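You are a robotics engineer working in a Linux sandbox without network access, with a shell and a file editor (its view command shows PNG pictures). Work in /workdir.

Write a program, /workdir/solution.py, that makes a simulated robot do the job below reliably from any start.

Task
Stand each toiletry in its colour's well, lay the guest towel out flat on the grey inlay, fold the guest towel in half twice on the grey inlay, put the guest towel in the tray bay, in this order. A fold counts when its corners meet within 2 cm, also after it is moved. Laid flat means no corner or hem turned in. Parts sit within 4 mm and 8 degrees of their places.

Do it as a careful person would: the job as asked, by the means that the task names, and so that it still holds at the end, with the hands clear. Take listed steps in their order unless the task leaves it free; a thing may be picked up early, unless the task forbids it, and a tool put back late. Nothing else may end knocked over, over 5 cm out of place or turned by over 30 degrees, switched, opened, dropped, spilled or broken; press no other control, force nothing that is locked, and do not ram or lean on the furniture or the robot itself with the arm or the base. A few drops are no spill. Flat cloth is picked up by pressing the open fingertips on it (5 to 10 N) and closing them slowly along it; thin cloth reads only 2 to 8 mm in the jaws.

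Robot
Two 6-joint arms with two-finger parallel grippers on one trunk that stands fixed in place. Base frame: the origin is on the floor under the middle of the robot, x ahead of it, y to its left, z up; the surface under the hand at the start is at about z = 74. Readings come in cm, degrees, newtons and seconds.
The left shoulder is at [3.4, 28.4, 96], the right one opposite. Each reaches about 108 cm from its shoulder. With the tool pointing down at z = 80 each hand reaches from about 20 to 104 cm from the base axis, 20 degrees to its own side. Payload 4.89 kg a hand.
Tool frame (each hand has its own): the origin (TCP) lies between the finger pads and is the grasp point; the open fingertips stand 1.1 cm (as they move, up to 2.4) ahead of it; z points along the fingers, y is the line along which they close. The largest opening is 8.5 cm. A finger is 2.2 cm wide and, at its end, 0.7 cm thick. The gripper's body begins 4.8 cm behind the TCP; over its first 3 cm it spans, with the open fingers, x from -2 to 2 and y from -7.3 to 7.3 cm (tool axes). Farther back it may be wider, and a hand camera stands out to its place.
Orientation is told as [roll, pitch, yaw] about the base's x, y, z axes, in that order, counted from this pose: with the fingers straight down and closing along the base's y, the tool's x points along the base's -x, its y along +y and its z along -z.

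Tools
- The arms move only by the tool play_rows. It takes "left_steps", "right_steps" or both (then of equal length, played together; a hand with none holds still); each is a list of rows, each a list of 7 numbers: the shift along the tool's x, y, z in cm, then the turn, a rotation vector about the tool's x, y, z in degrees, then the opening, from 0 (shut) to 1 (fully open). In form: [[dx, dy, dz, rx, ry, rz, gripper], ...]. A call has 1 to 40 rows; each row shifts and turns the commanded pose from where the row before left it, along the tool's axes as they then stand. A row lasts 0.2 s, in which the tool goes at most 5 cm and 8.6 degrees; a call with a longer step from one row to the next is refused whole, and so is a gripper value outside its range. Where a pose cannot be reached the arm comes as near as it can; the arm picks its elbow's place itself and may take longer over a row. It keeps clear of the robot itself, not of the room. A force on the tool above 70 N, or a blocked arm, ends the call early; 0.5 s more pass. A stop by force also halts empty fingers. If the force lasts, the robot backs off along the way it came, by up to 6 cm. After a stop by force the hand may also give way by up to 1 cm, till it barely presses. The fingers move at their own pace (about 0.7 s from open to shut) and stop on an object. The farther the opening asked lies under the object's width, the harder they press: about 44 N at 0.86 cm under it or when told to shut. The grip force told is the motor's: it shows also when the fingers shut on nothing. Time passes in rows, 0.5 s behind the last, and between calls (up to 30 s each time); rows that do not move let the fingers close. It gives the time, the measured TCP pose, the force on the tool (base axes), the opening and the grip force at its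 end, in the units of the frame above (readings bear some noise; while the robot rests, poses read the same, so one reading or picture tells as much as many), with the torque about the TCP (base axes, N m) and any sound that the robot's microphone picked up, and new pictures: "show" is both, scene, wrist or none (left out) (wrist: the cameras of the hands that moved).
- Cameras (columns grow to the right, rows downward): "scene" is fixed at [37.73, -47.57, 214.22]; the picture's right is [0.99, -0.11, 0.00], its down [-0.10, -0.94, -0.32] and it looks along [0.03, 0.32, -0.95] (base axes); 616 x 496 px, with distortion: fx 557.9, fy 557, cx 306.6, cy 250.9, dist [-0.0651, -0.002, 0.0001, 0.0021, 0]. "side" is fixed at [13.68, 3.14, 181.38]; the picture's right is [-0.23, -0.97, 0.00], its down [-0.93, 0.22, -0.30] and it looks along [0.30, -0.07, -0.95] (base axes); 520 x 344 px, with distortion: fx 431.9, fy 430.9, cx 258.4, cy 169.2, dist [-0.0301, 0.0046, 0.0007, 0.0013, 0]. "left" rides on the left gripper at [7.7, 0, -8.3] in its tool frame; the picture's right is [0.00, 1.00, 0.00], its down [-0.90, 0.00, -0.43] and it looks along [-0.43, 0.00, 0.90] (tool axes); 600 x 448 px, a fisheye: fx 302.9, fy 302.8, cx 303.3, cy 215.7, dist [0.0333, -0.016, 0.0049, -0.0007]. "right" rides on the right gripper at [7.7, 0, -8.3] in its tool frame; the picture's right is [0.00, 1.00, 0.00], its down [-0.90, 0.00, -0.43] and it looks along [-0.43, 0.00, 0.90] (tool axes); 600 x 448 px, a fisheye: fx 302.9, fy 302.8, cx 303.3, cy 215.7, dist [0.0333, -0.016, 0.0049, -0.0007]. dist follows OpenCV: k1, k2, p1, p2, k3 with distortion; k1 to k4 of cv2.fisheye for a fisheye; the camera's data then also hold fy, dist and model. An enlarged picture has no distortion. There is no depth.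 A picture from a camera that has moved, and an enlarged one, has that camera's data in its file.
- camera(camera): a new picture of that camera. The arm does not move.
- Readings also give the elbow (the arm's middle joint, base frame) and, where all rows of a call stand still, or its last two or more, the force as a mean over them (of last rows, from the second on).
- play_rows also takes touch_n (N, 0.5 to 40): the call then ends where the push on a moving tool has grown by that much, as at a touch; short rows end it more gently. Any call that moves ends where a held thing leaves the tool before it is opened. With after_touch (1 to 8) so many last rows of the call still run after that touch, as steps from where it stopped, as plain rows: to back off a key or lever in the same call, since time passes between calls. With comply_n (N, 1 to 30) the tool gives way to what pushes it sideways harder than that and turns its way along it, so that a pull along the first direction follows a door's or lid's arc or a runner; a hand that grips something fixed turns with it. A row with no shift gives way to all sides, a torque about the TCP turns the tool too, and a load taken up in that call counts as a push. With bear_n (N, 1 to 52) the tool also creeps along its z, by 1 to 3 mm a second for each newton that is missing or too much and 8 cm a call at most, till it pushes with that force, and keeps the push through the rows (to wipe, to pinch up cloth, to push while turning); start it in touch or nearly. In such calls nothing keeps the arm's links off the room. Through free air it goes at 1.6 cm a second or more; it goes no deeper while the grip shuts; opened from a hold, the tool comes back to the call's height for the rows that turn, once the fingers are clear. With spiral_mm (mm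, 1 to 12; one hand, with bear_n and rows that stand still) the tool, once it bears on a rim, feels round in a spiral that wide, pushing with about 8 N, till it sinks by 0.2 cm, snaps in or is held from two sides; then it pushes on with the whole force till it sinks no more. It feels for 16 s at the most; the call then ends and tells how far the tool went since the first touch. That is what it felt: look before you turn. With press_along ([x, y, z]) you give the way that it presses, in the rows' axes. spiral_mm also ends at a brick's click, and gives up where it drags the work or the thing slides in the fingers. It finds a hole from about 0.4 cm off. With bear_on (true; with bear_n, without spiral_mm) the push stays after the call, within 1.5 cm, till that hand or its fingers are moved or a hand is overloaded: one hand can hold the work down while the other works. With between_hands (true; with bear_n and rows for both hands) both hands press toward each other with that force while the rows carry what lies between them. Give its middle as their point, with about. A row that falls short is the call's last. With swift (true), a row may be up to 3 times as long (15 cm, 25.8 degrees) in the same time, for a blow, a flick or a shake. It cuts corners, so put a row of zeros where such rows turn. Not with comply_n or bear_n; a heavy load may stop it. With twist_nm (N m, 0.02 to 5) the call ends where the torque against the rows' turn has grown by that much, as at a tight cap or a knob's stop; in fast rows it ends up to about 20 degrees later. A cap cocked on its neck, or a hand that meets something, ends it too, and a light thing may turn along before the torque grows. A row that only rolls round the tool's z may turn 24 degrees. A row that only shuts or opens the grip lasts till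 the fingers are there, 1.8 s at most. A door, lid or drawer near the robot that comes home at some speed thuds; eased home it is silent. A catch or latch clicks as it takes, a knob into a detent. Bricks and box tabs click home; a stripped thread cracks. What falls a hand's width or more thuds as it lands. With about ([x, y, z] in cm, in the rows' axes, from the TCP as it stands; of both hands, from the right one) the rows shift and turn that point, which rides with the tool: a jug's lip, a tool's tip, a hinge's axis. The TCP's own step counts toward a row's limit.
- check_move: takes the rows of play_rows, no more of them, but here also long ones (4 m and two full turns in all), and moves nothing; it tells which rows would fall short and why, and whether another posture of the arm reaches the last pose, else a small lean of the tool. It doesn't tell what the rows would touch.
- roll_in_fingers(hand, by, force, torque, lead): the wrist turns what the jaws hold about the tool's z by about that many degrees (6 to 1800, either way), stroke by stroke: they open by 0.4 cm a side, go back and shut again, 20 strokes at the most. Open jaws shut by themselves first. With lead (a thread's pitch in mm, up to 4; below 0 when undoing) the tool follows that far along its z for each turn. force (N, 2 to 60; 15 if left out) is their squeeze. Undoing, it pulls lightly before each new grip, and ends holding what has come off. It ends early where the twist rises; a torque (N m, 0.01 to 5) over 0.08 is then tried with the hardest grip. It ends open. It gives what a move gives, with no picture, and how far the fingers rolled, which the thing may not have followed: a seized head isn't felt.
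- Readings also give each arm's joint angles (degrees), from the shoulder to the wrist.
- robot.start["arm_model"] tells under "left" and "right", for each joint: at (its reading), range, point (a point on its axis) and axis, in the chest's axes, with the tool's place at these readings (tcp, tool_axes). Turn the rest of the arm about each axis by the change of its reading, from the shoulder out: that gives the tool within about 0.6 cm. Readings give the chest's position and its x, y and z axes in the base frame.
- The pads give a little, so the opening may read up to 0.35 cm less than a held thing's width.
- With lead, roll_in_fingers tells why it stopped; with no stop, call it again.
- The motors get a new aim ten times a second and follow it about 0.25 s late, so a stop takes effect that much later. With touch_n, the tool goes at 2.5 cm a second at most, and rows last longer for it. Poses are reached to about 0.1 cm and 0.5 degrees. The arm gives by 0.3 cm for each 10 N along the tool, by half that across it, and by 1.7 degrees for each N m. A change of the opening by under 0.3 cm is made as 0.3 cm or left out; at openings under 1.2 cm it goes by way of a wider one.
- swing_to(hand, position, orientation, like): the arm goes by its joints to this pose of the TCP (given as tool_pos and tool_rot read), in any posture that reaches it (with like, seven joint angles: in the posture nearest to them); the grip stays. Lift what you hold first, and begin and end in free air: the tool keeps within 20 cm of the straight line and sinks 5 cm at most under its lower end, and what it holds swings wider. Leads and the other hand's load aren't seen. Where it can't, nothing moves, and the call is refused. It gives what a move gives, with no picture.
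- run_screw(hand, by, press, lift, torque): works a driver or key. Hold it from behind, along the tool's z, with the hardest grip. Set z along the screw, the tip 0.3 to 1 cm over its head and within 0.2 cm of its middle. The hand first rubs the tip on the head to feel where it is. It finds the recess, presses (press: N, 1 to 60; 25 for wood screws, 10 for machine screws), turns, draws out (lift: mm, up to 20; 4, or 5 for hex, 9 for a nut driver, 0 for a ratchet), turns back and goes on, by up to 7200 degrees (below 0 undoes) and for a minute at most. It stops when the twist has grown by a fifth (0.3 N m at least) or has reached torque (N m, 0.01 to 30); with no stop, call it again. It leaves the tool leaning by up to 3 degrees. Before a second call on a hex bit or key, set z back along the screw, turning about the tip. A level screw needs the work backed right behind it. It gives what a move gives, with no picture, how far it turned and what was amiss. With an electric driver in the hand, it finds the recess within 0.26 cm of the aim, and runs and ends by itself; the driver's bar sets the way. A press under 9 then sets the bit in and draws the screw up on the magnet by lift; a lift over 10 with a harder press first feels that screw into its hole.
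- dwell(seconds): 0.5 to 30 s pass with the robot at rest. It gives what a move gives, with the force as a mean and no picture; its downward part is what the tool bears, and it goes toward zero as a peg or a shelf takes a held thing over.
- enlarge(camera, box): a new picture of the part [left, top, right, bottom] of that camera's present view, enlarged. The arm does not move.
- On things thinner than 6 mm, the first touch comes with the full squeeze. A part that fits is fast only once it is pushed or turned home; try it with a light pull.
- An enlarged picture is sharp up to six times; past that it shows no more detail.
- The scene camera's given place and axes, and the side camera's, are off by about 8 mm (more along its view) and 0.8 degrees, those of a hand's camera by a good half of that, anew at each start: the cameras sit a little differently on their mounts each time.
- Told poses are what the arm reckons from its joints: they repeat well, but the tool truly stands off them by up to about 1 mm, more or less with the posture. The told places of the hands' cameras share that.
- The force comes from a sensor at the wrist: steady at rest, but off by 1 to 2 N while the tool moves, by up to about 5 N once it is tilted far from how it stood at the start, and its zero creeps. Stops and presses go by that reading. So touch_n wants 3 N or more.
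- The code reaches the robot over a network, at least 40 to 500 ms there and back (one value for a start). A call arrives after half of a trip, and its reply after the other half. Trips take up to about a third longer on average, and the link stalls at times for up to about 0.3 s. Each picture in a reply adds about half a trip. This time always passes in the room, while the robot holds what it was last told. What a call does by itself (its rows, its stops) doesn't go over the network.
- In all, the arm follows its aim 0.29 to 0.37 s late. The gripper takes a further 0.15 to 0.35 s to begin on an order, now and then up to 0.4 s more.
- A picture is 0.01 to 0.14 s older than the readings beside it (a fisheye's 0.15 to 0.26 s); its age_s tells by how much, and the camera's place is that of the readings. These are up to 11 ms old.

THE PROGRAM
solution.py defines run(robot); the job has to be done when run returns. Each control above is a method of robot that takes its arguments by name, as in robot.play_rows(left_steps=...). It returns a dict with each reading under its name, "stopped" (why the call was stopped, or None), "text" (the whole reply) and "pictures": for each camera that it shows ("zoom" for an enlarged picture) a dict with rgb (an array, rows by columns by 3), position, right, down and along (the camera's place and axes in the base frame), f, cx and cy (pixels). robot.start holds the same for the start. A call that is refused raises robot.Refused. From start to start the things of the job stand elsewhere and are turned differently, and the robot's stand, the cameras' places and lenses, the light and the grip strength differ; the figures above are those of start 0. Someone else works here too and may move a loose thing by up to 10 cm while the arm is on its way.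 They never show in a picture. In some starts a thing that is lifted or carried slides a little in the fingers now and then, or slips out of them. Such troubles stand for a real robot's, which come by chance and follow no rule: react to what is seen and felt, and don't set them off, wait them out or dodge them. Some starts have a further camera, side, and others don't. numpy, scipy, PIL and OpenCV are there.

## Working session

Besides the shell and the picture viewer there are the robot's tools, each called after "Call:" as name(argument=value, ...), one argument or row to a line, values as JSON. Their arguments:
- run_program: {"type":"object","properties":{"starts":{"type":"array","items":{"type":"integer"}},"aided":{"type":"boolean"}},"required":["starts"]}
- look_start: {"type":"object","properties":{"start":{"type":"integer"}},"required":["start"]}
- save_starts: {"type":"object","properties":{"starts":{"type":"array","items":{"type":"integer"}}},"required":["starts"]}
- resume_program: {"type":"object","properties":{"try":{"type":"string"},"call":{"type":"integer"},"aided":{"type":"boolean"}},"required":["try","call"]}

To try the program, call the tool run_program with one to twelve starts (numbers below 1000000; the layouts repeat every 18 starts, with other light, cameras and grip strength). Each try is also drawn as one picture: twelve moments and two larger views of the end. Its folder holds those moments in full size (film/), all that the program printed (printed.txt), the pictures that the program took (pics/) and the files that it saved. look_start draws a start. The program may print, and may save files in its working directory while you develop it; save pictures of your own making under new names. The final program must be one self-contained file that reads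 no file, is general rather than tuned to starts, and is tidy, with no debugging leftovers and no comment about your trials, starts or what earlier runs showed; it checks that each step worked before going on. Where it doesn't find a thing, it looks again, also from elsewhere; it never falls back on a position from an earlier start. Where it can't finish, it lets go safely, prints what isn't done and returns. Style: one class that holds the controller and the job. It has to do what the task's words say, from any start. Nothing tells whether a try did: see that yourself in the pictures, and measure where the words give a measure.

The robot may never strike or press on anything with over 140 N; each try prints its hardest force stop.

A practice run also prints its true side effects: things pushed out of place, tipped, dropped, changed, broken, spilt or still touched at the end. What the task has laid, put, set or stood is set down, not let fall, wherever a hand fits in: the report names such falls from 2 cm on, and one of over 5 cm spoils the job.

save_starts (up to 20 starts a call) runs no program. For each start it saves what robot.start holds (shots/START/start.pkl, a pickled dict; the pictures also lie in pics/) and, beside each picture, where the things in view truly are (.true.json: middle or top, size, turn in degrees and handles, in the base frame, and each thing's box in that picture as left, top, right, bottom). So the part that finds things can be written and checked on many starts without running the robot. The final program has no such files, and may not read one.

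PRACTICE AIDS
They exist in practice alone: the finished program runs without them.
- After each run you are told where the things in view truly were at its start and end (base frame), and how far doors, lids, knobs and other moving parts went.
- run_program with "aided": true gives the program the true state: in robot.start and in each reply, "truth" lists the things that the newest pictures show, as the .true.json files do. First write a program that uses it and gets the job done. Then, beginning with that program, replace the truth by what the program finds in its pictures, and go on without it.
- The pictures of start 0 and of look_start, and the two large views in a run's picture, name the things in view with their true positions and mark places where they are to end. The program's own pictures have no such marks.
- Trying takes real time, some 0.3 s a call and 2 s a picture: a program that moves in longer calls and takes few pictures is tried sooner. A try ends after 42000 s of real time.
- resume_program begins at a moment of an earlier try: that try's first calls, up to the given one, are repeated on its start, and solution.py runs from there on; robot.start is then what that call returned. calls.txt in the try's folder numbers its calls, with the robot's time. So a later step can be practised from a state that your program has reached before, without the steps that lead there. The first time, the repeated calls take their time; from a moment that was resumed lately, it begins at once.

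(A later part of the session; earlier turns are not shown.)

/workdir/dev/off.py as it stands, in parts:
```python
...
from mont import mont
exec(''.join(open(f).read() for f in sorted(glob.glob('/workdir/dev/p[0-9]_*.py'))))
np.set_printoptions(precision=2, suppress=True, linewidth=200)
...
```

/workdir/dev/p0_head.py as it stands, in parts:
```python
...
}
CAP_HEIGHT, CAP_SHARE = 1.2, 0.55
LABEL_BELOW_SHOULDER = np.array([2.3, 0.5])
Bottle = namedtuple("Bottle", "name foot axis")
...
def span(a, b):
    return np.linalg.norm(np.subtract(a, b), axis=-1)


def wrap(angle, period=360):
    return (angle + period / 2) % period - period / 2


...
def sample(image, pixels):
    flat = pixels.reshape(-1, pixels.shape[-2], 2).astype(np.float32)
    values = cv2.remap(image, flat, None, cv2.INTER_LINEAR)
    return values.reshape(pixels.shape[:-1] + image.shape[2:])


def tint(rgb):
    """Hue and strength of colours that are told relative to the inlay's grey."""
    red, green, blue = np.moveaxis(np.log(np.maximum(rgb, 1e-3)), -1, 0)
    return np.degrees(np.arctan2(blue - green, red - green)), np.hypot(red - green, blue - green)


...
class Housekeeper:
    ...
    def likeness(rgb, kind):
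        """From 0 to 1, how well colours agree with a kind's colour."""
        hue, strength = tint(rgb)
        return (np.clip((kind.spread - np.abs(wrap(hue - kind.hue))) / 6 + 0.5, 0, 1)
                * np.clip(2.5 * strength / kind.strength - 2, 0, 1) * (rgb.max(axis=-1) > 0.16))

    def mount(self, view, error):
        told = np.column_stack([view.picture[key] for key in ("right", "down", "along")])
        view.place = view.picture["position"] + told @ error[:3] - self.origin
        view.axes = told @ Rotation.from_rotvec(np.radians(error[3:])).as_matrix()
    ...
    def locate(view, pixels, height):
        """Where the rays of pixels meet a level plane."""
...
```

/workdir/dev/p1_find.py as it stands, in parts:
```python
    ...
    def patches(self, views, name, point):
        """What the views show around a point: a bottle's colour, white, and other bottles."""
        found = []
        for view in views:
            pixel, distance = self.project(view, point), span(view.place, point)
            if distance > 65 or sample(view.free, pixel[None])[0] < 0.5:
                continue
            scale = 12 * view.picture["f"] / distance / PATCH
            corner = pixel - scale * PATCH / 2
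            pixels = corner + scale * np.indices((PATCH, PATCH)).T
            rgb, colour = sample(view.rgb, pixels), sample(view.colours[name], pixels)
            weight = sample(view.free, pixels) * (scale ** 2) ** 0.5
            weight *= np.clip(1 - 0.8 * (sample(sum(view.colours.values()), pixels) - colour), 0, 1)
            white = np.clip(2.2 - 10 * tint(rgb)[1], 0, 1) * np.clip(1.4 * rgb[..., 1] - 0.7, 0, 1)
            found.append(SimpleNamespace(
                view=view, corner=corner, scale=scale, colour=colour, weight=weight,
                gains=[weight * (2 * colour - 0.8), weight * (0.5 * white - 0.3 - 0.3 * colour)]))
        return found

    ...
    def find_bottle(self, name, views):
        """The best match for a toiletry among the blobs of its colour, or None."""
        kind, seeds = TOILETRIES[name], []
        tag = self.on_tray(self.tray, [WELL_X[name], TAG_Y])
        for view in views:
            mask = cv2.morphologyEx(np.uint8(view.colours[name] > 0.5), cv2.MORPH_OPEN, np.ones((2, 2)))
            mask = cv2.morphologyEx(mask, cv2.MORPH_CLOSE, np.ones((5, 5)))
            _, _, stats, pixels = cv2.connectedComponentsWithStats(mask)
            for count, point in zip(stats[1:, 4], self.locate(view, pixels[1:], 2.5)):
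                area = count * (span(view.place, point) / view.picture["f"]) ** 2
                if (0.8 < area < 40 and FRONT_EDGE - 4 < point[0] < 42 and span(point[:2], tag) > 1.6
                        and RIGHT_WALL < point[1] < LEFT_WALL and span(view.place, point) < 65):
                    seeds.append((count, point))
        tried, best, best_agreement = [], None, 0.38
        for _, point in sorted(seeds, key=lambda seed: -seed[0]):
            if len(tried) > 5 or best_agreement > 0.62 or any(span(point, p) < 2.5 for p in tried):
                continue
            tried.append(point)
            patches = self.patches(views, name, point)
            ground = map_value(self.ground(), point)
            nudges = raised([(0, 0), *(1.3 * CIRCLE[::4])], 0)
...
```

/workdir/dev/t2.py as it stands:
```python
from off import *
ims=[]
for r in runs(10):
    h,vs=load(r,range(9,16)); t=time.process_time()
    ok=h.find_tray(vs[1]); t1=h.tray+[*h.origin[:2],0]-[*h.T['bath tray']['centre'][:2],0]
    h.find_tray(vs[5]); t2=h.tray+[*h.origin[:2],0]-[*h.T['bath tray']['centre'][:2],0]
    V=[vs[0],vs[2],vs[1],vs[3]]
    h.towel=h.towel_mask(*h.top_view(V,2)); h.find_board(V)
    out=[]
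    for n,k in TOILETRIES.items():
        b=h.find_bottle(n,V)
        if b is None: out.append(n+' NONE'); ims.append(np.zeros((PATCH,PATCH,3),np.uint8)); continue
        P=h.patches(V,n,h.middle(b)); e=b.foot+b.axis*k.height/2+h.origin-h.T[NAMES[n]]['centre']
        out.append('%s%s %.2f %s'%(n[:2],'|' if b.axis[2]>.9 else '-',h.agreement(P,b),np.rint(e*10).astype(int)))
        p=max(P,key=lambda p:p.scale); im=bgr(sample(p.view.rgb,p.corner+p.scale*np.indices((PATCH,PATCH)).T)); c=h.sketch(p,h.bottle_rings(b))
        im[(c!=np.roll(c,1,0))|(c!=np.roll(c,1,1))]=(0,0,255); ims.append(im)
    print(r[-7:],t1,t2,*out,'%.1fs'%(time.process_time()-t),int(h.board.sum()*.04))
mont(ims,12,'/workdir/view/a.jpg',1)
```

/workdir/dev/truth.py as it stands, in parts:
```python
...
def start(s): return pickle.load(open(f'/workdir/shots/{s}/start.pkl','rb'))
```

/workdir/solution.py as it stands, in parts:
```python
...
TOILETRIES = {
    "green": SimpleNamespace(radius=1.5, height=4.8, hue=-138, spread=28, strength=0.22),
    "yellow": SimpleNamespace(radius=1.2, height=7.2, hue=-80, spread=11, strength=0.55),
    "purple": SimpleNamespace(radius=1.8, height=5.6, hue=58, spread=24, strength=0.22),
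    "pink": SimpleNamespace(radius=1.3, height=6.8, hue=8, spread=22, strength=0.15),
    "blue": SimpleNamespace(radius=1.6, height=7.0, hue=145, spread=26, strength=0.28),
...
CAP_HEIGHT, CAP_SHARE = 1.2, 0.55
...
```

View /workdir/view/a.jpg

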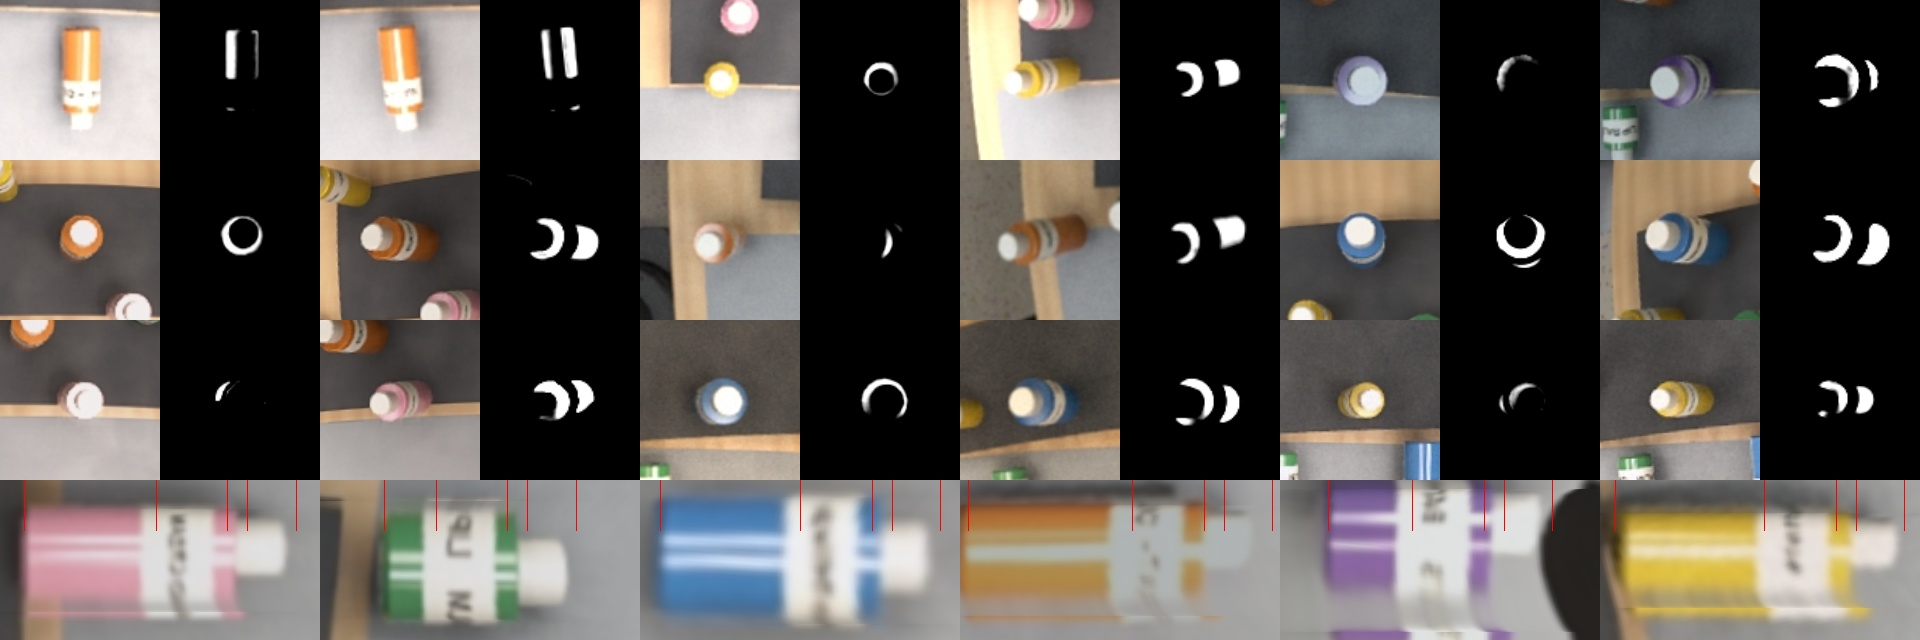

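```bash
cd /workdir && cat > dev/ed.py <<'EOF'
import glob
def rep(a,b,f=None):
    hits=[g for g in ([f] if f else sorted(glob.glob('/workdir/dev/p[0-9]_*.py'))) if a in open(g).read()]
    assert len(hits)==1 and open(hits[0]).read().count(a)==1,(a,hits)
    s=open(hits[0]).read().replace(a,b); open(hits[0],'w').write(s)
def method(name,text):
    """replace a whole method (with its decorator) by text"""
    import re
    for g in sorted(glob.glob('/workdir/dev/p[0-9]_*.py')):
        s=open(g).read()
        m=re.search(r'^(    @staticmethod\n)?    def %s\(.*?(?=^\n    (def |@|# ---)|\Z)'%name,s,re.S|re.M)
        if m:
            text=text.lstrip('\n'); open(g,'w').write(s[:m.start()]+text+s[m.end()+(0 if text else 1):]); return
    raise KeyError(name)
EOF
cd dev && python3 - <<'EOF'
from ed import *
rep("CAP_HEIGHT, CAP_SHARE = 1.2, 0.55","CAP_HEIGHT, CAP_SHARE = 1.5, 0.58")
rep("np.array([2.3, 0.5])","np.array([2.35, 0.5])")
rep("""            weight = sample(view.free, pixels) * (scale ** 2) ** 0.5
            weight *= np.clip(1 - 0.8 * (sample(sum(view.colours.values()), pixels) - colour), 0, 1)
            white = np.clip(2.2 - 10 * tint(rgb)[1], 0, 1) * np.clip(1.4 * rgb[..., 1] - 0.7, 0, 1)
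""","""            hue, strength = tint(rgb)
            glare = ((np.abs(wrap(hue - kind.hue)) < 30) & (rgb.max(axis=-1) > 1)
                     | (sample(view.picture["rgb"], pixels).max(axis=-1) > 248))
            doubt = np.maximum(sample(sum(view.colours.values()), pixels), 0.75 * glare)
            weight = sample(view.free, pixels) * scale * (1 - 0.8 * np.clip(doubt - colour, 0, 1))
            white = np.clip(2.2 - 10 * strength, 0, 1) * np.clip(1.4 * rgb[..., 1] - 0.7, 0, 1)
""")
rep("""other bottles.\"\"\"
        found = []""","""other bottles.\"\"\"
        kind, found = TOILETRIES[name], []""")
rep("""            _, _, stats, pixels = cv2.connectedComponentsWithStats(mask)
            for count, point in zip(stats[1:, 4], self.locate(view, pixels[1:], 2.5)):
                area = count * (span(view.place, point) / view.picture["f"]) ** 2
""","""            _, labels, stats, pixels = cv2.connectedComponentsWithStats(mask)
            for label, point in enumerate(self.locate(view, pixels[1:], 2.5), 1):
                area = stats[label, 4] * (span(view.place, point) / view.picture["f"]) ** 2
""")
rep("""                    seeds.append((count, point))""","""                    vivid = np.percentile(tint(view.rgb[labels == label])[1], 80) - kind.strength
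                    seeds.append((min(area, 5) * vivid / span(view.place, point), point))""")
EOF
python3 t2.py
```

```text
_start1 [-0.02  0.03  0.11] [ 0.1  -0.04  0.09] gr- 0.72 [ 0 -1  0] ye| 0.77 [-2  0  0] pu| 0.76 [-1 -1  0] pi- 0.81 [0 1 0] bl- 0.72 [-1  0  0] or| 0.68 [-1  0  0] 4.1s 328
_start3 [-0.01  0.   -0.05] [ 0.1   0.04 -0.01] gr| 0.70 [1 1 0] ye| 0.66 [1 2 0] pu- 0.79 [1 2 0] pi| 0.73 [2 1 0] bl- 0.73 [0 1 0] or- 0.42 [1 0 0] 3.5s 327
_start4 [0.02 0.   0.04] [ 0.1  -0.04  0.1 ] gr- 0.78 [-1 -1  0] ye- 0.90 [0 0 0] pu| 0.44 [0 0 0] pi| 0.76 [0 0 0] bl- 0.71 [ 1 -1  0] or| 0.63 [ 0 -1  0] 3.7s 339
_start5 [-0.01  0.03 -0.22] [ 0.1   0.05 -0.1 ] gr| 0.74 [ 0 -3  0] ye- 0.72 [-1 -1  0] pu| 0.75 [-1 -2  0] pi- 0.85 [-1 -1  0] bl| 0.70 [-1  0  0] or- 0.80 [-1 -1  0] 3.0s 332
_start6 [ 0.04  0.08 -0.  ] [0.07 0.01 0.13] gr| 0.62 [-1  1  0] ye| 0.67 [-1  0  0] pu| 0.75 [-1  1  0] pi| 0.71 [-1  1  0] bl| 0.65 [0 1 0] or| 0.76 [0 1 0] 3.5s 333
_start8 [-0.02 -0.01  0.12] [ 0.01 -0.01  0.17] gr| 0.69 [0 1 0] ye| 0.78 [-1  0  0] pu| 0.77 [0 1 0] pi| 0.48 [0 1 0] bl- 0.70 [0 0 0] or| 0.67 [0 0 0] 4.3s 321
_start9 [ 0.08  0.05 -0.09] [ 0.14 -0.07  0.03] gr| 0.69 [2 0 0] ye| 0.73 [ 1  0 -6] pu- 0.74 [1 0 0] pi| 0.73 [ 2 -1  0] bl| 0.63 [2 0 0] or| 0.66 [ 2 -1  0] 3.1s 332
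start10 [-0.03  0.01  0.07] [-0.06 -0.02  0.14] gr| 0.60 [0 0 0] ye| 0.70 [0 0 0] pu| 0.70 [0 0 0] pi- 0.88 [0 2 0] bl| 0.63 [0 0 0] or| 0.46 [0 1 0] 5.0s 331
start11 [-0.06  0.04 -0.  ] [-0.01  0.05  0.06] gr- 0.74 [ 1 -1  0] ye| 0.69 [ 2 -1  0] pu| 0.73 [ 1 -1  0] pi- 0.62 [-18  11   0] bl| 0.64 [ 1 -1  0] or- 0.65 [ 1 -1  0] 3.8s 327
start13 [ 0.05  0.   -0.11] [ 0.08 -0.    0.02] gr- 0.74 [ 1 -2  0] ye| 0.75 [-1 -1 -6] pu| 0.67 [ 0 -3  0] pi| 0.65 [ 1 -3  0] bl| 0.50 [ 0 -1  0] or- 0.80 [ 2 -3  0] 3.6s 328
start15 [-0.03  0.05 -0.01] [0.05 0.11 0.11] gr| 0.75 [1 0 0] ye| 0.82 [ 1 -1  0] pu- 0.81 [0 0 0] pi| 0.69 [1 0 0] bl- 0.68 [ 1 -1  0] or| 0.78 [1 0 0] 3.6s 334
start17 [-0.02 -0.04 -0.14] [ 0.25  0.07 -0.2 ] gr- 0.74 [0 0 0] ye| 0.53 [1 0 0] pu- 0.82 [2 2 0] pi| 0.72 [ 2 -2  0] bl- 0.71 [ 1 -1  0] or| 0.68 [1 1 0] 3.1s 336
```

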